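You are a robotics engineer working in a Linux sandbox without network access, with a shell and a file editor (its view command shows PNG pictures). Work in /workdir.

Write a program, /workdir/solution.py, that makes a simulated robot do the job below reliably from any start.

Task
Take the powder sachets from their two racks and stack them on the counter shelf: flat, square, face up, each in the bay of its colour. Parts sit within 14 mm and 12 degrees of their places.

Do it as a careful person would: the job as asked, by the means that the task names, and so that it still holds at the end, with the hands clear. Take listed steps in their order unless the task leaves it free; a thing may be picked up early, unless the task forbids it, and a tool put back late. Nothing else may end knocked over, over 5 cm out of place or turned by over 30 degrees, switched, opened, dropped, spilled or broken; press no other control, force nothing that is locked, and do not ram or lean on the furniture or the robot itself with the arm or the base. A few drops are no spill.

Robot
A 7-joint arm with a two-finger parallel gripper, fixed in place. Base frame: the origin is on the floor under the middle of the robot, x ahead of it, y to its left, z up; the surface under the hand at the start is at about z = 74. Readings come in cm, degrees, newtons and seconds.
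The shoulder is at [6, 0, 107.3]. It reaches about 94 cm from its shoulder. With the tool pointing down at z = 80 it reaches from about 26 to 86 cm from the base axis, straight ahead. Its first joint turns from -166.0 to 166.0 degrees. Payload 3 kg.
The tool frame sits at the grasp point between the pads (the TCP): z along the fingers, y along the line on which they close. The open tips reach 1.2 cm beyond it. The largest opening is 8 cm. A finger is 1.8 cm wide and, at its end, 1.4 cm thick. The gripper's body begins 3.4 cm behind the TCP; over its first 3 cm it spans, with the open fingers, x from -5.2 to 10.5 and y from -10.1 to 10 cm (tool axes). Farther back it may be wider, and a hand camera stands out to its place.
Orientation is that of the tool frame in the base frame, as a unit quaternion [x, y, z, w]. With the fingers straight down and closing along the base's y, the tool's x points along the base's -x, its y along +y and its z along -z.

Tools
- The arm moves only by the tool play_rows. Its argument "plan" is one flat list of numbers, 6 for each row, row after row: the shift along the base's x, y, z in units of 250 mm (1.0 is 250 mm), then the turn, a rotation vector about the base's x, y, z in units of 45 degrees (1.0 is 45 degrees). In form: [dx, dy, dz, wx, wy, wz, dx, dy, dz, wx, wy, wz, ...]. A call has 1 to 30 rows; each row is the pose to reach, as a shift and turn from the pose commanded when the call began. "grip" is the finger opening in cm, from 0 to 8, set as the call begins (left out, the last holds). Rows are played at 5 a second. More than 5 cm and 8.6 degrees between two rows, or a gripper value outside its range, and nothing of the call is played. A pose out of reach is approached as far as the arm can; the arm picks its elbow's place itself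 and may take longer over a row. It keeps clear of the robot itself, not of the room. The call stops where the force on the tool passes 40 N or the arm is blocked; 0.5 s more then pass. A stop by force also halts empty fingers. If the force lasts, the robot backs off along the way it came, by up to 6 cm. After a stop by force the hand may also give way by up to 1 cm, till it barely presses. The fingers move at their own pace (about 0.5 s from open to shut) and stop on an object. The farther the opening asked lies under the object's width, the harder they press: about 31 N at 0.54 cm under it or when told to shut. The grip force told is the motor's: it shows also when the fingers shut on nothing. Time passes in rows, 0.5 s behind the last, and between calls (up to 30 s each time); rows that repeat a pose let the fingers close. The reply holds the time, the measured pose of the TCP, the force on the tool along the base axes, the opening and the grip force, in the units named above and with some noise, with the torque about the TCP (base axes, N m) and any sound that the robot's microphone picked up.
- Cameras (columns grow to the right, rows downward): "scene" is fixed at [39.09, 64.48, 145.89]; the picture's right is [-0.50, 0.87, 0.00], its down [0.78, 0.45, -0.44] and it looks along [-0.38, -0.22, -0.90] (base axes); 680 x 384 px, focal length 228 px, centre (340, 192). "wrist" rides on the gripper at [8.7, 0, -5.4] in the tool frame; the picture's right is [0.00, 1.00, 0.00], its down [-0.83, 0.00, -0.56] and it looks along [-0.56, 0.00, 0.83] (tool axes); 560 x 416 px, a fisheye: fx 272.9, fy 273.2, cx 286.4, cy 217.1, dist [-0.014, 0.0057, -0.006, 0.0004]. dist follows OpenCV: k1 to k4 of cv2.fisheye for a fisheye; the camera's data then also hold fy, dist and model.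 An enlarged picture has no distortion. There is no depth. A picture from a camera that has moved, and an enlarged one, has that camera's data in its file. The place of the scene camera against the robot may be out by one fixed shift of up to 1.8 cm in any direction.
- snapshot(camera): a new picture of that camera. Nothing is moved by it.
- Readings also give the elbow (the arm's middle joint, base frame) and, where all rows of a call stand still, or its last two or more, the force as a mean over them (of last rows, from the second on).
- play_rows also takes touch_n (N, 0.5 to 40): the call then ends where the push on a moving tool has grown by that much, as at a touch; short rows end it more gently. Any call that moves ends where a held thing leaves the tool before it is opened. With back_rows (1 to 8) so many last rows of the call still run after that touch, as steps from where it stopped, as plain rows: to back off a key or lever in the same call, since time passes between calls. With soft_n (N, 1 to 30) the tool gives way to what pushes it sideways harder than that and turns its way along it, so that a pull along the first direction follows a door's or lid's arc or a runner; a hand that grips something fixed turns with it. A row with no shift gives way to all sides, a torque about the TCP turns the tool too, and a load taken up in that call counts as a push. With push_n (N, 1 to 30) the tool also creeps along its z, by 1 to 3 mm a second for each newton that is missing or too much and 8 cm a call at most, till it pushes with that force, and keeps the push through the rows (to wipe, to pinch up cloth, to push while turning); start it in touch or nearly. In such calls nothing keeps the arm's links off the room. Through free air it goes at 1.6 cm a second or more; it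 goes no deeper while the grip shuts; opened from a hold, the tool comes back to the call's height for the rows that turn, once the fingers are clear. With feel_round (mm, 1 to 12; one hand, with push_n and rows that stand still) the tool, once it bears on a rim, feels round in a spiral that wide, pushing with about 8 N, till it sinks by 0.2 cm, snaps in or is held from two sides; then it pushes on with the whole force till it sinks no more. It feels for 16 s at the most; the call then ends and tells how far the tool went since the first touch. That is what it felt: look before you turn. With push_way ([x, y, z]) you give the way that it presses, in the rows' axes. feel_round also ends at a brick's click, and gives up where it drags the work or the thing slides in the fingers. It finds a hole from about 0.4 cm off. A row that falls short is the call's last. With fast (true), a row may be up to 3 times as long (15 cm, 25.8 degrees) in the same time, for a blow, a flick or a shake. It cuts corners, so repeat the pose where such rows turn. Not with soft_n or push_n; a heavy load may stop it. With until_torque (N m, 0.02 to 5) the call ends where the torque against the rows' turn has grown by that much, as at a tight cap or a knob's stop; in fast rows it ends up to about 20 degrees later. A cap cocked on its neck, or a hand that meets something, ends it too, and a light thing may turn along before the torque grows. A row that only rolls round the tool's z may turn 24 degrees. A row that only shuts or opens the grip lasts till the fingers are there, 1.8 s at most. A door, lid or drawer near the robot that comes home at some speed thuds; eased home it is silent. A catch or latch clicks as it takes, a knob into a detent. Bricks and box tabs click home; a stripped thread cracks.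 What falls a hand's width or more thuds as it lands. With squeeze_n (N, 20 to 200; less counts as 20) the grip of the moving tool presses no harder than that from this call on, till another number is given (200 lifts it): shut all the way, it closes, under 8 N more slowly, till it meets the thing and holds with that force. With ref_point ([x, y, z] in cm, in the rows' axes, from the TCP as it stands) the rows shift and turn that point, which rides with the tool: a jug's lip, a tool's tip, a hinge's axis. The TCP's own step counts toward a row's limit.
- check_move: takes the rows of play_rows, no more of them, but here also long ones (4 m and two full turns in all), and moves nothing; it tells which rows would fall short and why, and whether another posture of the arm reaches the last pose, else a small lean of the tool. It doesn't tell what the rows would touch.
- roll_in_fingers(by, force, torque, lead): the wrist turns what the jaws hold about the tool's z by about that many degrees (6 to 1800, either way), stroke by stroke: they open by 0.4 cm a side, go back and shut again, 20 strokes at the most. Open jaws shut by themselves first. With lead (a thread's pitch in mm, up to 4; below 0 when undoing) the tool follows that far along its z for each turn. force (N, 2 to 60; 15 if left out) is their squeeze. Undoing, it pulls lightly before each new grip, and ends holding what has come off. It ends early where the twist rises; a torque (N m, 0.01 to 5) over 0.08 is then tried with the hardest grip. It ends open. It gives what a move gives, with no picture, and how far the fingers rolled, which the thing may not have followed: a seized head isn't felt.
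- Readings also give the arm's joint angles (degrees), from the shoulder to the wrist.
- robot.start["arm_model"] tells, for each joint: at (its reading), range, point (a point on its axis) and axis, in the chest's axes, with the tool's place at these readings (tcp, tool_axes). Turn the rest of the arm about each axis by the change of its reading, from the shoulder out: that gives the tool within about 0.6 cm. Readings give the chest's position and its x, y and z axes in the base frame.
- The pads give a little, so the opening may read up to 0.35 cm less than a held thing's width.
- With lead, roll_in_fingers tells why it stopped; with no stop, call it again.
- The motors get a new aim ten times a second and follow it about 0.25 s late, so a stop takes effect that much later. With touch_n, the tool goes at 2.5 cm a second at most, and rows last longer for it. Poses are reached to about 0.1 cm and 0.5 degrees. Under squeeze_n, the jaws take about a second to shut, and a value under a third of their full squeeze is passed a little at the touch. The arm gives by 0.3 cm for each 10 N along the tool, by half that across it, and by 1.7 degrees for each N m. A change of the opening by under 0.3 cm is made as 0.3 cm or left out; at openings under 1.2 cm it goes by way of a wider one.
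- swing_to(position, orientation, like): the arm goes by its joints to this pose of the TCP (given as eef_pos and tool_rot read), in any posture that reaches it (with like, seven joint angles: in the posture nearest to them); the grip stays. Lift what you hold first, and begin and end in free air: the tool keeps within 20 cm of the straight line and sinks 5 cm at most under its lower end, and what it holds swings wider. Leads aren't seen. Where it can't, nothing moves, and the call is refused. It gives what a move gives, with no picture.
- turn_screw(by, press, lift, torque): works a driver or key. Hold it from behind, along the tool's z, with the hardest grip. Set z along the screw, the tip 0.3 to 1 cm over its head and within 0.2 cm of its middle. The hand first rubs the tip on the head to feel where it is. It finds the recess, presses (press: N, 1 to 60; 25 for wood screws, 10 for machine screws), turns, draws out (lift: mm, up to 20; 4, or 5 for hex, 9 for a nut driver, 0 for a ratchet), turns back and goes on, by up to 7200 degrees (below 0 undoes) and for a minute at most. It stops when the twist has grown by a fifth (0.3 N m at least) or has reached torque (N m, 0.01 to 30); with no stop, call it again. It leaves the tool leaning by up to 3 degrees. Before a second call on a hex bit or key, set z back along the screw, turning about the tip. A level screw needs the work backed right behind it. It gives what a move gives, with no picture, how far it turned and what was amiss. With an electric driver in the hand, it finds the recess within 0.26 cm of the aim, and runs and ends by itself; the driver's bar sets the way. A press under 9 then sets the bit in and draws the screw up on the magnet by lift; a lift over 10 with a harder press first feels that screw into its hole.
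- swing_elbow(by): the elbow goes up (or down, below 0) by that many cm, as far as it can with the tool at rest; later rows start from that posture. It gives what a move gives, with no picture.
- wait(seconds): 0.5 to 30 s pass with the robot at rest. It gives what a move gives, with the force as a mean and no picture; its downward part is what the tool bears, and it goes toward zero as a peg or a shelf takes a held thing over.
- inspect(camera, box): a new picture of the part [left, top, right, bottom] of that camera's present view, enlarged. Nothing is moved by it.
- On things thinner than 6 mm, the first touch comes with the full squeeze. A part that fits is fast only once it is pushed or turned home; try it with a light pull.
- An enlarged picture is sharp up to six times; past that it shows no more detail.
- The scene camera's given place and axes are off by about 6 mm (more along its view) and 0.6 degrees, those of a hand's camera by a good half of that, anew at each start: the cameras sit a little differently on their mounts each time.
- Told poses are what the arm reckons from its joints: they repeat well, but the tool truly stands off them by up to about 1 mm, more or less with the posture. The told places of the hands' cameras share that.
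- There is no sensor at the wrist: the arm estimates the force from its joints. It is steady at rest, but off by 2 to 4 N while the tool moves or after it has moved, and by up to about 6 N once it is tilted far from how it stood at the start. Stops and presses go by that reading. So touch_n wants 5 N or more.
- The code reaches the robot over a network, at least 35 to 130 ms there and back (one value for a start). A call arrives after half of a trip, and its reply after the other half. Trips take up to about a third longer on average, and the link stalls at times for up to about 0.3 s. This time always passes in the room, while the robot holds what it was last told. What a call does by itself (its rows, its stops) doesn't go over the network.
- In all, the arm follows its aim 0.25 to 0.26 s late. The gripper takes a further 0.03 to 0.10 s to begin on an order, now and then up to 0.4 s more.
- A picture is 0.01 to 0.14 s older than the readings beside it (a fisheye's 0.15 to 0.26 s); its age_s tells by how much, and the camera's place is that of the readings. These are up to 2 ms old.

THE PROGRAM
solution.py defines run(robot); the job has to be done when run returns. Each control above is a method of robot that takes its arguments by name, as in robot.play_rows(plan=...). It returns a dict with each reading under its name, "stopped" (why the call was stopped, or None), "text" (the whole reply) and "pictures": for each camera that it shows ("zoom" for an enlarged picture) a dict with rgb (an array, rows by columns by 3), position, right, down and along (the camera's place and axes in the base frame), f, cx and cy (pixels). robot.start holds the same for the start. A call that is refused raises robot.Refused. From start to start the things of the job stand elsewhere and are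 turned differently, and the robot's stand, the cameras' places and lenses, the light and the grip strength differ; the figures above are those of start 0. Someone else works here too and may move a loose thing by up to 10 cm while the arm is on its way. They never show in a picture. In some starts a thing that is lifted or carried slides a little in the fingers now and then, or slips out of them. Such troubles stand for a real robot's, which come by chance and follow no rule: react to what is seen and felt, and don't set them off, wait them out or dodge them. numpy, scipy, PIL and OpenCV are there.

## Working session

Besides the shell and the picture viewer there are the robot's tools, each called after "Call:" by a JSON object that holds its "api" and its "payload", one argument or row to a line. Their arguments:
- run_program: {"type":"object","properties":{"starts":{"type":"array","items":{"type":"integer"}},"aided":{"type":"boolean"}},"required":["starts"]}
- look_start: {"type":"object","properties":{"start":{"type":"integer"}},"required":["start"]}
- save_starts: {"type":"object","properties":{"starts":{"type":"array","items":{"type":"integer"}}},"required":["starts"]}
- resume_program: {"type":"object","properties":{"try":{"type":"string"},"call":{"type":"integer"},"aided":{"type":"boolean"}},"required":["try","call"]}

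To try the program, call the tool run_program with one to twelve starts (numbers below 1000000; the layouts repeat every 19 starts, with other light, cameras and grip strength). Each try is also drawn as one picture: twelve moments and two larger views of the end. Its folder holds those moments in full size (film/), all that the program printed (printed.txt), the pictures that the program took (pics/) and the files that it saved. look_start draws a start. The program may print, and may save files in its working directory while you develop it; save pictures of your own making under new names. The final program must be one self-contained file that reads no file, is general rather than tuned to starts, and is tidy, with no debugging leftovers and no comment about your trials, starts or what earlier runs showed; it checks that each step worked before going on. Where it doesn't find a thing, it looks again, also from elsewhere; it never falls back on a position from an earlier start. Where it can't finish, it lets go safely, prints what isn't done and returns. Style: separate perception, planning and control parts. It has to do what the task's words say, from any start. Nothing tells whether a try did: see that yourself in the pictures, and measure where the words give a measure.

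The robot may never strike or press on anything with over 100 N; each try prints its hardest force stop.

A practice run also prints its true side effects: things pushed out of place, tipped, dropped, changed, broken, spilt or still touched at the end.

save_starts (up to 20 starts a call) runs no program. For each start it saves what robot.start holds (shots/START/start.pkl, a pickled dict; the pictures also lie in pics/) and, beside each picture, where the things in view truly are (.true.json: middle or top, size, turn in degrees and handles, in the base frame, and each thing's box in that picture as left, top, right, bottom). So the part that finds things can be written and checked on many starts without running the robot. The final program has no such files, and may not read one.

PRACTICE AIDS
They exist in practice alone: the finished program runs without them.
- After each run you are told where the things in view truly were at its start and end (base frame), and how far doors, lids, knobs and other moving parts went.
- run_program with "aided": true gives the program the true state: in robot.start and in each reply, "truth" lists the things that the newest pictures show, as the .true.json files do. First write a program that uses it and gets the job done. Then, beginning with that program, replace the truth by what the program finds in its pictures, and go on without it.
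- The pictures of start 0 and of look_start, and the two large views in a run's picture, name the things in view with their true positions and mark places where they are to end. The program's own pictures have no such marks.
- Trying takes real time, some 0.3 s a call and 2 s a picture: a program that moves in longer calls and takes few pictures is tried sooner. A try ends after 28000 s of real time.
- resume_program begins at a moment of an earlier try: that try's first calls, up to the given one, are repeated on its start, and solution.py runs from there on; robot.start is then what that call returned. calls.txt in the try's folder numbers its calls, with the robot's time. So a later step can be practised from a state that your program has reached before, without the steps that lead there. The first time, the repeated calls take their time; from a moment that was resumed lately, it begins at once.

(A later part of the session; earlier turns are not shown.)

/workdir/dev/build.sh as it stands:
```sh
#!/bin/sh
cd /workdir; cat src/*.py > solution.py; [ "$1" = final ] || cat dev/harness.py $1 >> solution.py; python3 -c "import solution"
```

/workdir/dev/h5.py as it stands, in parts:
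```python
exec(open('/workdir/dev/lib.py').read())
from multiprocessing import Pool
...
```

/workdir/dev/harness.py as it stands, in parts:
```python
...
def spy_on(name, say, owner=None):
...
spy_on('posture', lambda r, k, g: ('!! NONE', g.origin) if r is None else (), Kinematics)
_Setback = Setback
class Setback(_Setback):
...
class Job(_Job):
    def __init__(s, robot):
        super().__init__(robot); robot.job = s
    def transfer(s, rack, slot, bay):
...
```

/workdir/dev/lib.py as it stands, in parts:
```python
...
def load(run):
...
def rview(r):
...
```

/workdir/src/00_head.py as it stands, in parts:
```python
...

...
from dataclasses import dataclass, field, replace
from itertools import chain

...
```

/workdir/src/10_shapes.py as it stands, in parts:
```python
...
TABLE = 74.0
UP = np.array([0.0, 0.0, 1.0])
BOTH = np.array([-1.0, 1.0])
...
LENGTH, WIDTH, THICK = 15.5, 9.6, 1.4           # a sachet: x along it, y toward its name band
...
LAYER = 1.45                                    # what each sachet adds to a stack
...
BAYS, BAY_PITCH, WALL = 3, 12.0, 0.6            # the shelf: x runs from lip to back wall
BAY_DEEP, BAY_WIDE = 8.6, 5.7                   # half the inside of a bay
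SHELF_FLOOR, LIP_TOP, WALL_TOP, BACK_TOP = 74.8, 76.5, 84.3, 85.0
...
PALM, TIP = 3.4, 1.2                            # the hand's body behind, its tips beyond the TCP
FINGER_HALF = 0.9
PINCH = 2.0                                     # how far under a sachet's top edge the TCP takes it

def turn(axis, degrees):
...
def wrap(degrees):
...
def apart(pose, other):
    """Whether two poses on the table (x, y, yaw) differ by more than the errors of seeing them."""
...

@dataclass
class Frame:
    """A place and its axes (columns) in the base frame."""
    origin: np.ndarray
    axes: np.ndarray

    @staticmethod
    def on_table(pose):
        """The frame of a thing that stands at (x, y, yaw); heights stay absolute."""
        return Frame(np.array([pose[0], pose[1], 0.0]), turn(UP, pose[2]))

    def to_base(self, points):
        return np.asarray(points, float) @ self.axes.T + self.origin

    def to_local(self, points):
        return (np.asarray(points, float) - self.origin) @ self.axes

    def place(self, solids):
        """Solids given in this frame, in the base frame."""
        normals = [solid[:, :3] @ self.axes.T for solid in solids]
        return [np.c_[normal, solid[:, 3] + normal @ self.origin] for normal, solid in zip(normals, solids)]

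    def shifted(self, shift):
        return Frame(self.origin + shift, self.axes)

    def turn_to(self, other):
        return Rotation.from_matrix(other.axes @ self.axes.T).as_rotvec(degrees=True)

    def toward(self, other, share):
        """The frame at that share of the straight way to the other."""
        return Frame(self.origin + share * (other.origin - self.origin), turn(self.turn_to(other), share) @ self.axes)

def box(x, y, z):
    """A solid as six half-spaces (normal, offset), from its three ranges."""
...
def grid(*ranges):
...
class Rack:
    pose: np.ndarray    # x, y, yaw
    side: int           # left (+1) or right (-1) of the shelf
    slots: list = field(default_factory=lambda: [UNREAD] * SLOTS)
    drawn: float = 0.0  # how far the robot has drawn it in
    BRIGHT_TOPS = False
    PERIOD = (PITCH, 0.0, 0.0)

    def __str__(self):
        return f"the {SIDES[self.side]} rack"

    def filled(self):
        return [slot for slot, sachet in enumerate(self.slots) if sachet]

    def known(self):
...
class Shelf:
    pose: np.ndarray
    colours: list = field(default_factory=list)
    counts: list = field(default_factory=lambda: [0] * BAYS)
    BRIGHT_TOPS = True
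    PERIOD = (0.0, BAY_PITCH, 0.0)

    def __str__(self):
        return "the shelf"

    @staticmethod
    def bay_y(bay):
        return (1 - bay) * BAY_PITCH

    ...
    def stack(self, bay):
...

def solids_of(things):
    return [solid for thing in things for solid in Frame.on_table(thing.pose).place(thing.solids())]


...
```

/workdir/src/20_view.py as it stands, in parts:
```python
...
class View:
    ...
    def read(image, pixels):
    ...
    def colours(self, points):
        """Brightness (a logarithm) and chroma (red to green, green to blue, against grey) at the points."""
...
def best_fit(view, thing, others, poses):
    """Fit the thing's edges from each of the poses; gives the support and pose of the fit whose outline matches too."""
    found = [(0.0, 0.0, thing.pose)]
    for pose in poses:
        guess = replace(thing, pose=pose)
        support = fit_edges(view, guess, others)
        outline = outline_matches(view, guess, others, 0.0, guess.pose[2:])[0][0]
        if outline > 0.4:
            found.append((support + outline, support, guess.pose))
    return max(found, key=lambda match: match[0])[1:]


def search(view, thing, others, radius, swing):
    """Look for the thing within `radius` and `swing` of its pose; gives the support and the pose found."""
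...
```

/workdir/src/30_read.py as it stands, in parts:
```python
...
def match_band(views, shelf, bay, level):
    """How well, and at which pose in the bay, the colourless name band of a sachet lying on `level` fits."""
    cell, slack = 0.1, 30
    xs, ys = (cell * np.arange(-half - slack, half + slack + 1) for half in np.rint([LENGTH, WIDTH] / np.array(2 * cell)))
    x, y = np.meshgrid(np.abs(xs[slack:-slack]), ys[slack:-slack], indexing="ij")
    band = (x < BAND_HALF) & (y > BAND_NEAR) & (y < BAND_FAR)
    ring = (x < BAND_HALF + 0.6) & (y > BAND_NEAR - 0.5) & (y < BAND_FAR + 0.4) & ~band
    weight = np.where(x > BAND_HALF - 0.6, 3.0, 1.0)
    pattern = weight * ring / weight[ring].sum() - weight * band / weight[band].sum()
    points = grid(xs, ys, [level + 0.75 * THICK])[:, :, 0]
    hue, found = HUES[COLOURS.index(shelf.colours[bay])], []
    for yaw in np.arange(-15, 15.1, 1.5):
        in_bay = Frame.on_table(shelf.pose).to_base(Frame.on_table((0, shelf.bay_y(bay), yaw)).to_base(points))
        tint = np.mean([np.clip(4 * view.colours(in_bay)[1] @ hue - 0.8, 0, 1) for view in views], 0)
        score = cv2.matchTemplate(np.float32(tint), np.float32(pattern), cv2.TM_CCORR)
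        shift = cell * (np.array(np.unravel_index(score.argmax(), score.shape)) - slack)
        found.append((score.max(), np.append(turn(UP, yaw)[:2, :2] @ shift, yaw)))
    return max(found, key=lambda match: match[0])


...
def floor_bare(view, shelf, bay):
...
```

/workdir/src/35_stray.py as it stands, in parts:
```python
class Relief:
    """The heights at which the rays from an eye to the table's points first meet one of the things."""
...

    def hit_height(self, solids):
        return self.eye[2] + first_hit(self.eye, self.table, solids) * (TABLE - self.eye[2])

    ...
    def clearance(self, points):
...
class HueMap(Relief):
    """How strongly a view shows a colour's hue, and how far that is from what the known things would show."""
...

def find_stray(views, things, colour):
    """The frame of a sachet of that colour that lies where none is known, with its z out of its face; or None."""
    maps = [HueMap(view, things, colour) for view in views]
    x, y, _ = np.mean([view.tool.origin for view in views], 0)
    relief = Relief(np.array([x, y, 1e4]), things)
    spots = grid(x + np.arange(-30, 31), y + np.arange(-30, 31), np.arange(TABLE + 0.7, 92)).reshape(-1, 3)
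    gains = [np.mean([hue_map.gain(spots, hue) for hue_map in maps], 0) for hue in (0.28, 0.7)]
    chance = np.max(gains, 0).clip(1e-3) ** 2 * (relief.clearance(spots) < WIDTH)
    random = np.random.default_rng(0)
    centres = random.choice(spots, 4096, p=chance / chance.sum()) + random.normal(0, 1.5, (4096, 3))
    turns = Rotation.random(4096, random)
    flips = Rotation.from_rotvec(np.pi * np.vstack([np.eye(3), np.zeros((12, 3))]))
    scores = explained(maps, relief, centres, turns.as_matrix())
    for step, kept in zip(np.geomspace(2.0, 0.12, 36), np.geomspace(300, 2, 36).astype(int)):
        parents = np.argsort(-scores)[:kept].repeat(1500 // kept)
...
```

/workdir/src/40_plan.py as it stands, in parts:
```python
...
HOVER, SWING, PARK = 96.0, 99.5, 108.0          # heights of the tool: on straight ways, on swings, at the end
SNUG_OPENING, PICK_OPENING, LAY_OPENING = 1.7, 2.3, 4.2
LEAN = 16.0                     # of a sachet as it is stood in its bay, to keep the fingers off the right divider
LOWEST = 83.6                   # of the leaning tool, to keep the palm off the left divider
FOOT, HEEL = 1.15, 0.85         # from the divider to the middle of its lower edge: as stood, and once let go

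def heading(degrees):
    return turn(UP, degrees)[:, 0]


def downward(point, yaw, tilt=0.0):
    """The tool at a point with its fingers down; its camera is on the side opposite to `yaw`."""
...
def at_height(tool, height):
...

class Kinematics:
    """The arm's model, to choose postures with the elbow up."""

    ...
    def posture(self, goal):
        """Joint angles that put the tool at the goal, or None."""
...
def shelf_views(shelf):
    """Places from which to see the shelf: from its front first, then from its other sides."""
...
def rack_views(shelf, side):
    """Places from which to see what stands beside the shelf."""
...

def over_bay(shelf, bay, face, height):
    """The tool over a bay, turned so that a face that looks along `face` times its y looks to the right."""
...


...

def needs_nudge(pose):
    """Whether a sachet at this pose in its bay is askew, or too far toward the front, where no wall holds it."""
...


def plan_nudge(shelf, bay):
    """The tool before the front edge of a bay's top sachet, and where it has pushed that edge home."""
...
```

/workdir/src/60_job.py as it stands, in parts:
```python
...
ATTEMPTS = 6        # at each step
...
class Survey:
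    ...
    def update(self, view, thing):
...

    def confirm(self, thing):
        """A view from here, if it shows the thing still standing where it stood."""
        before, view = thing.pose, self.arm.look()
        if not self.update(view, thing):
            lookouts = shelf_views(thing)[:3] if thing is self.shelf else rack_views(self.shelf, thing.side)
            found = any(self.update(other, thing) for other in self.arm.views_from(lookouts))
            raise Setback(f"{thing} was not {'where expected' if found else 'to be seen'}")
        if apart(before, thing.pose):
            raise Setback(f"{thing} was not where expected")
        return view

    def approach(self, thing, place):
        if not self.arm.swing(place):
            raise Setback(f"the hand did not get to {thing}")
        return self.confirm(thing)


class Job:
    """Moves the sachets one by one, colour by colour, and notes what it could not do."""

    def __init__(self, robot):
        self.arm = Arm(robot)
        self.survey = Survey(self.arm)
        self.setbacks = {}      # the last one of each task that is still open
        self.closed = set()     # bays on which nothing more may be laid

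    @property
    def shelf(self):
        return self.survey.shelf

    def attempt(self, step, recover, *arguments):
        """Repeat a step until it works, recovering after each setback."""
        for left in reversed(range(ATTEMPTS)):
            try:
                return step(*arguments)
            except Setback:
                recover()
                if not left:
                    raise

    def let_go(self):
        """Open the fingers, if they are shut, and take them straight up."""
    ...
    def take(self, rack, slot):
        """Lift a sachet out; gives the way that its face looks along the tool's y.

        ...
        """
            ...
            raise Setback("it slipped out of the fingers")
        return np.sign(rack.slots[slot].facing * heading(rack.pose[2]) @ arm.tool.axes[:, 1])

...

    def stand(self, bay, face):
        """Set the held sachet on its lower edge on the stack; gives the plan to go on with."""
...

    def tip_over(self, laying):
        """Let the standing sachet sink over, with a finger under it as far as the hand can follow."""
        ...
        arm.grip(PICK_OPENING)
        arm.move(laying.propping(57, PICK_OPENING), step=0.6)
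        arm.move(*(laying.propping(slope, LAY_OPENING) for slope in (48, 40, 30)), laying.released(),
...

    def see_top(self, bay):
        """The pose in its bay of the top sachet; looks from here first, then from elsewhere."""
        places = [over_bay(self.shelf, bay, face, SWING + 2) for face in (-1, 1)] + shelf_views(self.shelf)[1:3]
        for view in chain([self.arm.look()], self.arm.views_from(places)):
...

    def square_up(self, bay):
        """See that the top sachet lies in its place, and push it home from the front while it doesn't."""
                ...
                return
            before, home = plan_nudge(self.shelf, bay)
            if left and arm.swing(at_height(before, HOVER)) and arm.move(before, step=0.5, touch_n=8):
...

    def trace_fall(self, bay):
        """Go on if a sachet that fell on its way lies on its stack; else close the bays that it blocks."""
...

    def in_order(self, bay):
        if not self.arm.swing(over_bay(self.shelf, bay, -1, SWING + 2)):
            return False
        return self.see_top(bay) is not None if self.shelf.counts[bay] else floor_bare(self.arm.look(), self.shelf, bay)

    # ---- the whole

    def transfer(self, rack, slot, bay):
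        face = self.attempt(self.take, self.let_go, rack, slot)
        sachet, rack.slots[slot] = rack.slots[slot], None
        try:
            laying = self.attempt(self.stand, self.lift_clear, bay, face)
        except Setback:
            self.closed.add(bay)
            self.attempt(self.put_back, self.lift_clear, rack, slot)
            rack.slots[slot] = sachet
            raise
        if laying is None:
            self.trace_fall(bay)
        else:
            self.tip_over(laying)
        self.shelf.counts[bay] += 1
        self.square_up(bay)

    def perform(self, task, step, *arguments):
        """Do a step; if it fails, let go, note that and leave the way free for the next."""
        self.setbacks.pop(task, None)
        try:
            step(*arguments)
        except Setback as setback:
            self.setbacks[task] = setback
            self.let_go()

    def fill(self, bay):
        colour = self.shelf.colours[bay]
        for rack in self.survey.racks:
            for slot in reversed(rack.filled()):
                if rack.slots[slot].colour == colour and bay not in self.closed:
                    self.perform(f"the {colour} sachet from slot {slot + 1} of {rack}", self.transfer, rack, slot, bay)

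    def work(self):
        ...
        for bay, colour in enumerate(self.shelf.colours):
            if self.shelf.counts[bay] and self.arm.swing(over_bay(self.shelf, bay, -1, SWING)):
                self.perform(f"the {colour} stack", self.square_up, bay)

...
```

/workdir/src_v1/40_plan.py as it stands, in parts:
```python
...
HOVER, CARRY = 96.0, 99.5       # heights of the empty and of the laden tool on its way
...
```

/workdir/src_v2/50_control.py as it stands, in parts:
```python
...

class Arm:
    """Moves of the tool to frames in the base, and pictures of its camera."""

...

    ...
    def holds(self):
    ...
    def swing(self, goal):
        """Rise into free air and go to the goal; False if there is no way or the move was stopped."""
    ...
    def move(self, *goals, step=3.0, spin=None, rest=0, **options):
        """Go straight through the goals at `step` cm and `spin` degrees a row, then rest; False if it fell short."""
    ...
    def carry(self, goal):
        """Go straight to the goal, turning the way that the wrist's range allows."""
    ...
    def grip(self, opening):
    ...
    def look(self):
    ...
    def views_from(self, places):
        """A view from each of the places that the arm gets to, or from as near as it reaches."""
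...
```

```bash
cd /workdir; python3 - <<'E'
def sub(f,a,b,n=1):
    s=open(f).read(); assert s.count(a)>=1,(f,a); open(f,'w').write(s.replace(a,b) if n==0 else s.replace(a,b,n))
def cut(f,a,b,new):
    s=open(f).read(); i=s.index(a); j=s.index(b,i) if b else len(s); open(f,'w').write(s[:i]+new+s[j:])
f='src/10_shapes.py'
sub(f,'''def solids_of(things):''','''@dataclass
class Beyond:
    """Room behind the shelf or outside a rack, where other things may stand."""
    pose: np.ndarray
    solid: np.ndarray

    @staticmethod
    def all_round(shelf, racks):
        slope = np.array([-0.77, 0.0, 0.64])
        behind = np.vstack([box((0, 60), 60 * BOTH, (TABLE, 101)), np.append(slope, slope @ (14, 0, TABLE))])
        outside = [Beyond(rack.pose, box(40 * BOTH, (12 * rack.side, 60 * rack.side), (TABLE, 98))) for rack in racks]
        return [Beyond(shelf.pose, behind), *outside]

    def solids(self):
        return [self.solid]

    @staticmethod
    def patches(colour):
        return []


@dataclass
class Hold:
    """How a sachet sits in the fingers."""
    face: int               # its printed face looks along (+1) or against (-1) the tool's y
    span: float = WIDTH     # from the held edge to the far one
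    depth: float = PINCH    # of the TCP under the held edge
    offset: float = 0.0     # of its middle along the tool's x


def solids_of(things):''')
sub(f,'FINGER_HALF = 0.9\n','FINGER_HALF, FINGER_THICK = 0.9, 1.4\n')
f='src/35_stray.py'
sub(f,'''def find_stray(views, things, colour):
    """The frame of a sachet of that colour that lies where none is known, with its z out of its face; or None."""
    maps = [HueMap(view, things, colour) for view in views]
    x, y, _ = np.mean([view.tool.origin for view in views], 0)
    relief = Relief(np.array([x, y, 1e4]), things)
    spots = grid(x + np.arange(-30, 31), y + np.arange(-30, 31), np.arange(TABLE + 0.7, 92)).reshape(-1, 3)
''','''def fit_stray(maps, relief):
    """The score and frame (z out of its face) of the sachet that best explains the maps, by a random search."""
    x, y, _ = relief.eye
    spots = grid(x + np.arange(-30, 31), y + np.arange(-30, 31), np.arange(TABLE + 0.7, 92)).reshape(-1, 3)
''')
sub(f,'''    def hit_height(self''','''    @staticmethod
    def from_above(spot, things):
        return Relief(np.append(spot[:2], 1e4), things)

    def hit_height(self''')
f='src/40_plan.py'
cut(f,'def over_bay(','def needs_nudge','''def over_bay(shelf, bay, height, yaw=0.0):
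    return downward(Frame.on_table(shelf.pose).to_base((0, shelf.bay_y(bay), height)), shelf.pose[2] + yaw)


def views_round(shelf, spot):
    """Places from which to see a spot on or near the shelf from all sides."""
    return [at_height(downward(spot - 4 * heading(yaw), yaw), 103) for yaw in shelf.pose[2] + np.array([-90, 0, 90, 180])]


class Laying:
    """Places of the tool that stand a sachet by a wall of its bay and let it sink over, face up.

    Held by a long edge it stands by the right divider, else by the back wall; `bay` has its y the way it sinks.
    """

    def __init__(self, shelf, bay, hold):
        yaw, self.wall, self.foot = (0, BAY_WIDE, FOOT) if hold.span == WIDTH else (90, BAY_DEEP, 2 * FOOT)
        above = over_bay(shelf, bay, 0, yaw + (180 if hold.face > 0 else 0))
        self.hold, self.upright, self.level = hold, above.axes, shelf.level(bay)
        self.bay = Frame(above.to_base((-hold.offset, 0, 0)), turn(UP, shelf.pose[2] + yaw))

    def standing(self, lift=0.0):
        """The tool with the leaning sachet's lower edge `lift` above the stack; the higher, the wider of the wall."""
        sin, cos, reach = np.sin(np.radians(LEAN)), np.cos(np.radians(LEAN)), self.hold.span - self.hold.depth
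        y = self.foot - self.wall + reach * sin + np.clip(0.2 * (lift - 0.5), 0, 0.6)
        z = max(self.level + THICK / 2 * sin + reach * cos + lift, LOWEST)
        return Frame(self.bay.to_base((0, y, z)), turn(self.bay.axes[:, 0], -LEAN) @ self.upright)

    def entry(self):
        return at_height(self.standing(WIDTH), CARRY + self.hold.span - self.hold.depth)

    def propping(self, slope, opening):
        """The upright tool as one finger bears the sachet's top edge, as low as the palm may go."""
        span = self.hold.span - THICK
        pad = HEEL - self.wall + span * np.cos(np.radians(slope)) + THICK / 2
        tip = max(self.level + span * np.sin(np.radians(slope)), BACK_TOP + 0.4 - PALM - TIP)
        return Frame(self.bay.to_base((0, pad - opening / 2, tip + TIP)), self.upright)

    def released(self):
        """The tool once its finger has left the sachet."""
        return self.propping(30, LAY_OPENING).shifted(0.5 * (self.bay.axes[:, 1] + UP))


''')
sub(f,"SNUG_OPENING, PICK","CARRY = HOVER + PINCH - WIDTH                   # of a carried sachet's lower edge\nSNUG_OPENING, PICK")
cut(f,'def plan_nudge(',None,'''def plan_nudge(shelf, bay, pose):
    """The tool before the front edge of a bay's top sachet, and where it has pushed that edge home."""
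    tip = max(shelf.level(bay) - LAYER + 0.3, LIP_TOP + 0.3)
    home = Frame.on_table(shelf.pose).to_base((-LENGTH / 2 - FINGER_HALF, shelf.bay_y(bay), tip + TIP))
    return [downward(home - way * heading(shelf.pose[2]), shelf.pose[2]) for way in (2.5 - min(pose[0], 0), 0.0)]


def in_shelf(shelf, stray):
    """A stray's place in the shelf's frame, its turn from lying square (-90 to 90) and its slope."""
    along = Frame.on_table(shelf.pose).axes.T @ stray.axes[:, 0]
    return (Frame.on_table(shelf.pose).to_local(stray.origin), wrap(2 * np.degrees(np.arctan2(along[1], along[0]))) / 2,
            np.degrees(np.arccos(abs(stray.axes[2, 2]))))


def on_its_stack(shelf, bay, stray):
    """Whether a stray lies face up on the bay's stack, a nudge at most from its place."""
    (x, y, z), yaw, slope = in_shelf(shelf, stray)
    placed = abs(x) < 2.8 and abs(y - shelf.bay_y(bay)) < 2.5 and abs(z - shelf.level(bay)) < 2.3
    return placed and abs(yaw) < 14 and slope < 12 and stray.axes[2, 2] > 0


def hand_points(opening):
    """Points on the sides of the hand that can meet something, in the tool frame."""
    fingers = grid(FINGER_HALF * np.arange(-1, 1.1, 0.5), BOTH, np.arange(0, 1.1, 0.25), np.arange(-PALM, TIP + 0.1, 0.46))
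    x, side, share, z = fingers.reshape(-1, 4).T
    parts = [np.c_[x, side * (opening / 2 + share * (FINGER_THICK + 0.16 * (TIP - z))), z],
             grid(np.linspace(-3.3, 3.3, 15), np.linspace(-10.1, 10.1, 43), (-PALM, -5, -7, -9)),
             grid(np.linspace(-5.2, 10.5, 33), np.linspace(-3.5, 3.5, 15), (-PALM, -6.5)),
             grid(np.linspace(-6, 6, 9), np.linspace(-6, 6, 9), (-12, -18, -24, -30))]
    return np.vstack([part.reshape(-1, 3) for part in parts])


@dataclass
class Pinch:
    """A way to take up a stray: the tool passes an edge between its fingers and raises it till it lies in line."""
    hold: Hold
    opening: float
    path: list
    cost: float


def pinches(stray):
    """Ways to take a stray by one of its edges, whether there is room for them or not."""
    normal = stray.axes[:, 2] * np.sign(stray.axes[2, 2])
    for (axis, span, edge), sign in product(((0, LENGTH, WIDTH), (1, WIDTH, LENGTH)), BOTH):
        out = sign * stray.axes[:, axis]
        along = np.cross(out, normal)
        for (rise, opening), depth, side in product(APPROACHES, (PINCH, 1.0, 0.2), BOTH):
            inward, upper = -turn(along, rise) @ out, turn(along, rise) @ normal
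            if inward[2] > -0.6 or upper[2] < -0.1:
                continue
            axes = np.c_[np.cross(side * upper, inward), side * upper, inward]
            for offset in np.linspace(-1, 1, 9) * (edge / 2 - 1.5):
                hinge = stray.origin - offset * axes[:, 0] - span / 2 * out
                path = [Frame(hinge + span * turn(along, angle) @ out + depth * inward
                              + min(opening / 2 - 1.2, span * np.radians(rise - angle)) * upper, axes)
                        for angle in np.linspace(0, rise, 5)]
                cost = rise / 15 + abs(offset) / 2 + 1.5 * (PINCH - depth) + 4 * (1 + inward[2]) + 4 / opening
                yield Pinch(Hold(np.sign(stray.axes[:, 2] @ normal) * side, span, depth, offset), opening,
                            [path[0].shifted(-6 * inward), *path], cost)


def plan_pinch(stray, relief, kinematics):
    """The surest way to take up a stray for which the hand has room and the arm has a posture, or None."""
    for pinch in sorted(pinches(stray), key=lambda pinch: pinch.cost):
        points, (before, first, *_, last) = hand_points(pinch.opening), pinch.path
        places = [first, last, before.toward(first, 0.75), before.toward(first, 0.5), before]
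        if all(relief.clearance(place.to_base(points)).min() > 0.2 for place in places):
            if all(kinematics.posture(place) is not None for place in (before, first, last)):
                return pinch
    return None


def plan_raising(shelf, yaw, lead, y, wall, level, span):
    """Places of the tool that swing a lying sachet upright against a wall, by a fingertip `lead` ahead on its edge.

    The edge holds by friction, so the way cuts into the wall a little more the further it goes.
    """
    path = []
    for angle in np.radians(np.arange(0, 91, 7.5)):
        x = wall + 0.3 + 0.4 * angle - span * np.cos(angle) - THICK / 2 * np.sin(angle)
        z = level + (span - 0.25) * np.sin(angle) + THICK / 2 * np.cos(angle)
        path.append(downward(Frame.on_table(shelf.pose).to_base((x - lead, y, z + TIP)), shelf.pose[2] + yaw))
    return path


def plan_from_counter(shelf, stray):
    """The opening and the way that square a sachet on the counter against the shelf's lip and raise it there."""
    (x, y, _), yaw, _ = in_shelf(shelf, stray)
    span, edge, yaw = (WIDTH, LENGTH, yaw - 90 * np.sign(yaw)) if abs(yaw) > 35 else (LENGTH, WIDTH, yaw)
    frame, wall, path = Frame.on_table(shelf.pose), -BAY_DEEP - WALL, []

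    def pushing(middle, angle):
        tool = middle - (span / 2 + FINGER_HALF) * heading(angle)
        return downward(frame.to_base(tool + (TABLE + THICK / 2 + TIP) * UP), shelf.pose[2] + angle)

    def touching(angle):
        return wall - span / 2 * np.cos(np.radians(angle)) - edge / 2 * abs(np.sin(np.radians(angle)))

    path.append(pushing(np.array([x, y, 0]) - 1.2 * heading(yaw), yaw))
    y += max(touching(yaw) - x, 0) * np.tan(np.radians(yaw))
    path += [pushing(np.array([touching(angle), y, 0]), angle) for angle in np.linspace(yaw, 0, 5)]
    return 4.5, path + plan_raising(shelf, 0, FINGER_HALF, y, wall, TABLE, span)


def plan_from_bay(shelf, bay, stray):
    """The opening and the way that raise a sachet in a bay against the back wall, with one finger behind the lip."""
    (x, y, z), _, _ = in_shelf(shelf, stray)
    lead, level = PICK_OPENING / 2 + FINGER_THICK, shelf.level(bay)
    path = plan_raising(shelf, 90, lead, y, BAY_DEEP, level, LENGTH)
    front = x - LENGTH / 2
    if level + THICK > LIP_TOP or front < -BAY_DEEP - 0.3:
        tip = max(level + THICK / 2, LIP_TOP + 0.4)
        begin = [downward(Frame.on_table(shelf.pose).to_base((at - lead, y, tip + TIP)), shelf.pose[2] + 90)
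                 for at in (front - 1.2, BAY_DEEP - LENGTH)]
        return PICK_OPENING, begin + [place for place in path if place.origin[2] > tip + TIP - 0.1]
    return PICK_OPENING, [path[0].shifted(-0.35 * heading(shelf.pose[2])), *path]


def plan_drag(shelf, stray):
    """The tool on top of a sachet that lies sunk behind the lip, and the shift that drags it to the back wall."""
    (x, y, _), _, _ = in_shelf(shelf, stray)
    tool = downward(Frame.on_table(shelf.pose).to_base((-6.8, y, SHELF_FLOOR + THICK + TIP)), shelf.pose[2], -20)
    return tool, (BAY_DEEP - LENGTH / 2 - x + 0.5) * heading(shelf.pose[2])
''')
sub(f,"\n\n\ndef heading(","\nAPPROACHES = ((0, 4.0), (0, 2.6), (15, 5.0), (30, 8.0), (42, 8.0), (54, 8.0))   # to a stray: out of its plane, and opening\n\n\ndef heading(")
sub('src/00_head.py','import chain','import chain, product')
f='src/30_read.py'
sub(f,'for yaw in np.arange(-15, 15.1, 1.5):','for yaw in np.add.outer((0, 180), np.arange(-15, 15.1, 1.5)).ravel():')
sub(f,'np.append(turn(UP, yaw)[:2, :2] @ shift, yaw)','np.append(turn(UP, yaw)[:2, :2] @ shift, wrap(2 * yaw) / 2)')

f='src/60_job.py'
cut(f,'    def confirm(self, thing):','class Job:','''    def confirm(self, thing):
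        """A view that shows the thing still standing where it stood: from here, or else from elsewhere."""
        before = thing.pose
        lookouts = shelf_views(thing)[:3] if thing is self.shelf else rack_views(self.shelf, thing.side)
        view = next((view for view in chain([self.arm.look()], self.arm.views_from(lookouts)) if self.update(view, thing)), None)
        if view is None or apart(before, thing.pose):
            raise Setback(f"{thing} was not {'where expected' if view else 'to be seen'}")
        return view

    def approach(self, thing, place):
        if not self.arm.swing(place):
            raise Setback(f"the hand did not get to {thing}")
        view = self.confirm(thing)
        if np.linalg.norm(view.tool.origin - place.origin) > 1.0:
            raise Setback(f"{thing} was not plain to see from close by")
        return view

    def things(self):
        return [self.shelf, *self.racks, *Beyond.all_round(self.shelf, self.racks)]

    def find_stray(self, colour, spot):
        """The frame of a sachet of that colour that lies about near the spot, or None."""
        for _ in range(2):
            views = list(self.arm.views_from(views_round(self.shelf, spot)))
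            if len(views) < 2:
                return None
            any(self.update(view, self.shelf) for view in views)
            maps = [HueMap(view, self.things(), colour) for view in views]
            score, stray = fit_stray(maps, Relief.from_above(spot, self.things()))
            if score < 0.035:
                return None
            if np.hypot(*(stray.origin - spot)[:2]) < 12:
                break
            spot = stray.origin
        return stray

    def stack_grown(self, bay):
        places = [over_bay(self.shelf, bay, SWING + 2, yaw) for yaw in (0, 180)]
        views = [view for view in self.arm.views_from(places) if self.update(view, self.shelf)]
        return len(views) == 2 and stack_grown(views, self.shelf, bay)


''')
sub(f,'''"""Lift a sachet out; gives the way that its face looks along the tool's y.''','''"""Lift a sachet out; gives the hold on it.''')
sub(f,'return np.sign(rack.slots[slot].facing * heading(rack.pose[2]) @ arm.tool.axes[:, 1])','return Hold(np.sign(rack.slots[slot].facing * heading(rack.pose[2]) @ arm.tool.axes[:, 1]))')
cut(f,'    def stand(self','    def tip_over','''    def stand(self, bay, hold):
        """Set the held sachet on its lower edge on the stack; gives the plan to go on with, or None if it fell."""
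        arm, shelf = self.arm, self.shelf
        entry = Laying(shelf, bay, hold).entry()
        if arm.carry(entry):
            self.survey.confirm(shelf)
        if not arm.holds():
            return None
        laying = Laying(shelf, bay, hold)
        if np.linalg.norm(arm.tool.origin - entry.origin) > 1.0 and not arm.carry(laying.entry()) and arm.holds():
            raise Setback("the hand did not get to the shelf")
        if arm.move(laying.standing(3.5), step=2.0):
            arm.move(laying.standing(0.5), step=0.25, touch_n=6)
        elif arm.holds():
            raise Setback("it met something on its way down")
        return laying if arm.holds() else None

''')
sub(f,'''        arm.move(laying.propping(57, PICK_OPENING), step=0.6)''','''        arm.move(laying.propping(57, PICK_OPENING), step=0.6)''')
sub(f,'places = [over_bay(self.shelf, bay, face, SWING + 2) for face in (-1, 1)] + shelf','places = [over_bay(self.shelf, bay, SWING + 2, yaw) for yaw in (0, 180)] + shelf')
sub(f,'plan_nudge(self.shelf, bay)','plan_nudge(self.shelf, bay, pose)')
cut(f,'    def trace_fall(','    def perform(','''    def in_order(self, bay):
        if not self.arm.swing(over_bay(self.shelf, bay, SWING + 2)):
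            return False
        return self.see_top(bay) is not None if self.shelf.counts[bay] else floor_bare(self.arm.look(), self.shelf, bay)

    # ---- after a fall

    def reach_down(self, place, opening, back=6.0):
        """Bring the fingers to a place among the things: from above, and the last part along themselves."""
        before = place.shifted(-back * place.axes[:, 2])
        if not self.arm.swing(at_height(before, SWING)) or not self.arm.move(before, step=0.5, touch_n=10, grip=opening):
            raise Setback("the hand did not get to it")
        return self.arm.move(place, step=0.3, touch_n=6)

    def pick_up(self, pinch):
        """Take up a stray and turn the hand upright over the things."""
        arm, (_, first, *raising) = self.arm, pinch.path
        if not self.reach_down(first, pinch.opening) or not arm.move(*raising, step=0.5, touch_n=12):
            arm.move(arm.tool.shifted(-4 * arm.tool.axes[:, 2]), step=1.0)
            raise Setback("the fingers met something on their way to it")
        arm.grip(0)
        high = CARRY + pinch.hold.span + abs(pinch.hold.offset) / 2
        if not arm.holds() or not arm.move(at_height(arm.tool, high), step=0.5, touch_n=12):
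            raise Setback("it did not come up")
        arm.move(upright(arm.tool), spin=6.0)
        return pinch.hold

    def stand_up(self, stray):
        """Raise a sachet that lies flat, so that the fingers get at its edge."""
        arm, shelf = self.arm, self.shelf
        (x, y, z), _, slope = in_shelf(shelf, stray)
        if slope > 20 or abs(y) > 1.5 * BAY_PITCH or z > BACK_TOP - 1:
            raise Setback("it lies where the fingers can't get at it")
        if x < -BAY_DEEP:
            opening, path = plan_from_counter(shelf, stray)
        else:
            bay = int(round(1 - y / BAY_PITCH))
            opening, path = plan_from_bay(shelf, bay, stray)
            if path[0].origin[2] - TIP < LIP_TOP:
                top, shift = plan_drag(shelf, stray)
                self.reach_down(top.shifted(-0.6 * UP), 0.0)
                arm.move(arm.tool.shifted(shift), step=0.3)
                self.survey.approach(shelf, over_bay(shelf, bay, SWING))
                opening, path = plan_from_bay(shelf, bay, stray)
        if not self.reach_down(path[0], opening):
            raise Setback("the fingers met something on their way to it")
        arm.move(*path[1:], step=0.5, touch_n=25)
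        arm.rise(HOVER, step=1.0)

    def retrieve(self, bay, spots):
        """Take up again a fallen sachet, looking round each of the spots; None if it lies on its stack already."""
        colour, survey = self.shelf.colours[bay], self.survey
        stray = next(filter(None, (survey.find_stray(colour, spot) for spot in spots)), None)
        if (stray is None or on_its_stack(self.shelf, bay, stray)) and survey.stack_grown(bay):
            return None
        if stray is None:
            raise Lost("it fell and was not found again")
        spots[0] = stray.origin
        pinch = plan_pinch(stray, Relief.from_above(stray.origin, survey.things()), self.arm.kinematics)
        if pinch is None:
            self.stand_up(stray)
            raise Setback("it fell and could not be taken up")
        return self.pick_up(pinch)

    # ---- the whole

    def lay(self, bay, hold):
        """Lay the held sachet on its stack; False if it fell."""
        laying = self.attempt(self.stand, self.lift_clear, bay, hold)
        if laying:
            self.tip_over(laying)
        return laying is not None

    def transfer(self, rack, slot, bay):
        hold = self.attempt(self.take, self.let_go, rack, slot)
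        rack.slots[slot] = None
        if not self.lay(bay, hold):
            self.make_good(bay)
        self.shelf.counts[bay] += 1
        self.square_up(bay)

    def make_good(self, bay):
        """Bring a fallen sachet onto its stack."""
        frame = Frame.on_table(self.shelf.pose)
        try:
            for _ in range(ATTEMPTS):
                self.let_go()
                spots = [self.arm.tool.origin, *frame.to_base([(-14, 12, 0), (-14, -12, 0)])]
                hold = self.attempt(self.retrieve, self.let_go, bay, spots)
                if hold is None or self.lay(bay, hold) and self.survey.stack_grown(bay):
                    return
            raise Setback("it fell again and again")
        except (Setback, Lost) as failure:
            self.let_go()
            self.closed.update(other for other in range(BAYS) if not self.in_order(other))
            raise Setback(str(failure)) from None

''')
sub(f,'over_bay(self.shelf, bay, -1, SWING)','over_bay(self.shelf, bay, SWING)')
sub('src/50_control.py','class Arm:','class Lost(Exception):\n    """A sachet is nowhere to be seen."""\n\n\nclass Arm:')
sub('src/40_plan.py','class Kinematics:','''def upright(tool):
    """The tool turned the shortest way till its fingers point down."""
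    axis = np.cross(tool.axes[:, 2], -UP)
    return Frame(tool.origin, turn(axis / (np.linalg.norm(axis) + 1e-9), np.degrees(np.arccos(-tool.axes[2, 2]))) @ tool.axes)


class Kinematics:''')
# shelf outline test
sub('src/20_view.py','if outline > 0.4:','if outline > thing.LEAST_OUTLINE:')
sub('src/10_shapes.py','    BRIGHT_TOPS = False\n','    BRIGHT_TOPS, LEAST_OUTLINE = False, 0.4\n')
sub('src/10_shapes.py','    BRIGHT_TOPS = True\n','    BRIGHT_TOPS, LEAST_OUTLINE = True, 0.15\n')
f='dev/harness.py'
cut(f,'    def trace_fall','    def tip_over','')
sub(f,"_Setback = Setback","""def sl(p): return Frame.on_table(JOB[0].shelf.pose).to_local(p).round(1)
JOB = []
spy_on('fit_stray', lambda r, m, _: (len(m), r[0], r[1].origin, *in_shelf(JOB[0].shelf, r[1]), 'up' if r[1].axes[2, 2] > 0 else 'down'))
spy_on('plan_pinch', lambda r, *a: (r.hold, r.opening, r.cost, 'z', r.path[1].axes[:, 2] @ Frame.on_table(JOB[0].shelf.pose).axes, sl(r.path[1].origin), sl(r.path[-1].origin)) if r else ('none',))
spy_on('stack_grown', lambda r, *a: (r,))
_Setback = Setback""")
sub(f,"robot.job = s","robot.job = s; JOB.append(s)")
E
cat > dev/h7.py <<'E'
exec(open('/workdir/dev/lib.py').read())
from multiprocessing import Pool
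S=pickle.load(open(sys.argv[1],'rb'))
def one(i):
    s=S[i]; V=[rview(r) for r in s['R']]; sh,racks=V[0][1:]; views=[v[0] for v in V]
    things=[sh,*racks,*Beyond.all_round(sh,racks)]; rel=Relief.from_above(views[0].tool.origin,things)
    sc,F=fit_stray([HueMap(v,things,s['colour']) for v in views],rel)
    K=Kinematics(pickle.load(open(f"/workdir/shots/{s['run'].split('start')[1]}/start.pkl",'rb')))
    t=time.time(); p=plan_pinch(F,rel,K); t=time.time()-t; SF=Frame.on_table(sh.pose)
    loc,yaw,slope=in_shelf(sh,F)
    return f"{i} {sc:.2f} {loc.round(1)} yaw {yaw:.0f} slope {slope:.0f} home {on_its_stack(sh,sh.colours.index(s['colour']),F)} {t:.1f}s "+(f"span {p.hold.span} d {p.hold.depth} off {p.hold.offset:.1f} g {p.opening} cost {p.cost:.1f} z {(p.path[1].axes[:,2]@SF.axes).round(1)} at {SF.to_local(p.path[1].origin).round(1)}" if p else 'NONE')
print('\n'.join(Pool(2).map(one,[int(a) for a in sys.argv[2:]] or range(len(S)))))
E
OMP_NUM_THREADS=1 python3 dev/h7.py /tmp/strays.pkl
```

```text
0 0.40 [ -4.7 -13.9  79.1] yaw 78 slope 31 home False 0.2s span 15.5 d 1.0 off 2.5 g 8.0 cost 7.5 z [ 0.5  0.3 -0.8] at [ -8.2 -18.2  79.8]
1 0.28 [-16.7  13.5  75.6] yaw 10 slope 9 home False 0.2s NONE
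2 0.29 [-15.8  12.1  75.9] yaw -74 slope 4 home False 0.2s NONE
3 0.42 [-2.1  0.1 76.4] yaw -7 slope 9 home False 0.6s NONE
4 0.64 [  1.1 -29.8  82. ] yaw 90 slope 33 home False 0.1s span 9.6 d 2.0 off 0.0 g 8.0 cost 4.1 z [-0.1 -0.  -1. ] at [  2.2 -29.8  82.7]
5 0.12 [  0.4 -11.7  81.7] yaw -0 slope 11 home True 0.2s NONE
6 0.15 [ 0.5 11.3 76.7] yaw 1 slope 6 home True 0.2s NONE
7 0.24 [-14.3  -7.6  74.5] yaw -90 slope 1 home False 0.2s NONE
8 0.42 [ -0.3 -11.6  75.7] yaw -2 slope 2 home True 0.2s NONE
9 0.36 [ -0.3 -11.9  75.8] yaw -1 slope 2 home False 0.2s NONE
10 0.08 [-0.6 -0.2 76.6] yaw -2 slope 3 home False 0.2s NONE
11 0.89 [  4.  -20.9  84.8] yaw -25 slope 2 home False 0.1s span 15.5 d 2.0 off -0.8 g 8.0 cost 5.3 z [-0.5  0.3 -0.8] at [  8.3 -22.   84.8]
12 0.05 [ 0.7  7.8 81.8] yaw 3 slope 84 home False 0.0s span 9.6 d 2.0 off -1.6 g 4.0 cost 1.8 z [ 0.  -0.1 -1. ] at [-1.   8.  84.5]
13 0.25 [-2.5 -0.8 78.3] yaw 2 slope 2 home False 0.8s NONE
14 0.30 [ -2.9 -13.5  80.7] yaw -30 slope 37 home False 0.1s span 9.6 d 2.0 off 1.6 g 8.0 cost 4.3 z [ 0.6  0.3 -0.7] at [ -5.3 -13.   81.8]
15 0.41 [-0.6 12.3 75.6] yaw -1 slope 1 home True 0.2s NONE
16 0.39 [-5.8 11.4 77.2] yaw 6 slope 3 home False 0.8s NONE
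17 0.24 [-16.8  -1.1  75.5] yaw 1 slope 10 home False 0.2s NONE
18 0.25 [-0.  11.8 76.2] yaw 0 slope 4 home False 0.2s NONE
19 0.29 [-15.9   0.5  75.7] yaw -1 slope 13 home False 0.2s NONE
20 0.10 [ -0.3 -16.1  79.6] yaw 2 slope 68 home False 0.1s span 9.6 d 2.0 off 4.7 g 5.0 cost 4.2 z [-0.   0.1 -1. ] at [ -4.9 -16.5  82.4]
21 0.06 [-0.8  8.6 83.3] yaw 0 slope 86 home False 0.0s span 9.6 d 2.0 off 0.0 g 4.0 cost 1.0 z [ 0.  -0.1 -1. ] at [-0.9  8.8 86.1]
22 0.65 [  4.9 -24.3  85.1] yaw 37 slope 61 home False 0.1s span 9.6 d 2.0 off 0.0 g 5.0 cost 2.7 z [ 0.2  0.6 -0.8] at [  4.3 -25.8  87.2]
23 0.41 [-4.9  0.1 76.6] yaw -6 slope 11 home False 0.1s span 15.5 d 1.0 off 0.0 g 8.0 cost 6.0 z [ 0.4 -0.  -0.9] at [-9.5  0.6 78.3]
24 0.35 [-3.2  1.4 82. ] yaw -17 slope 10 home False 0.2s span 15.5 d 2.0 off 0.0 g 8.0 cost 4.5 z [ 0.4 -0.2 -0.9] at [-7.3  2.6 82.8]
25 0.61 [ 7.  11.2 87.6] yaw -68 slope 77 home False 0.0s span 9.6 d 2.0 off 0.0 g 4.0 cost 1.4 z [-0.1 -0.5 -0.9] at [ 7.2 12.4 90.1]
26 0.00 [ 9.  18.3 88.1] yaw -67 slope 29 home False 0.1s span 9.6 d 2.0 off 0.0 g 8.0 cost 3.7 z [-0.4  0.1 -0.9] at [10.  18.4 89.4]
27 0.00 [ 8.6 11.1 88.4] yaw -54 slope 60 home False 0.1s span 9.6 d 2.0 off 0.0 g 4.0 cost 2.2 z [ 0.2  0.7 -0.7] at [ 7.9  9.2 90.4]
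28 0.23 [-11.4 -11.3  76.6] yaw 3 slope 18 home False 0.1s span 15.5 d 0.2 off 0.0 g 8.0 cost 7.0 z [-0.3 -0.  -1. ] at [ -6.7 -11.1  79.6]
```

```bash
cd /workdir; ls; ls src dev; wc -l src/*; cat dev/build.sh
```

```text
dev
pics
runs
shots
solution.py
src
src_v1
src_v2
start0
dev:
acc.py
base.py
build.sh
cam.py
drops.py
e1.py
e2.py
e3.py
e4.py
e5.py
falls.py
h1.py
h2.py
h3.py
h4.py
h5.py
h6.py
h7.py
harness.py
kin.py
lib.py
mkset.py
mont.py
sum.sh
x1.py
x2.py
x3.py
x4.py

src:
00_head.py
10_shapes.py
20_view.py
30_read.py
35_stray.py
40_plan.py
50_control.py
60_job.py
   17 src/00_head.py
  266 src/10_shapes.py
  231 src/20_view.py
  116 src/30_read.py
   95 src/35_stray.py
  281 src/40_plan.py
   96 src/50_control.py
  418 src/60_job.py
 1520 total
#!/bin/sh
cd /workdir; cat src/*.py > solution.py; [ "$1" = final ] || cat dev/harness.py $1 >> solution.py; python3 -c "import solution"
```

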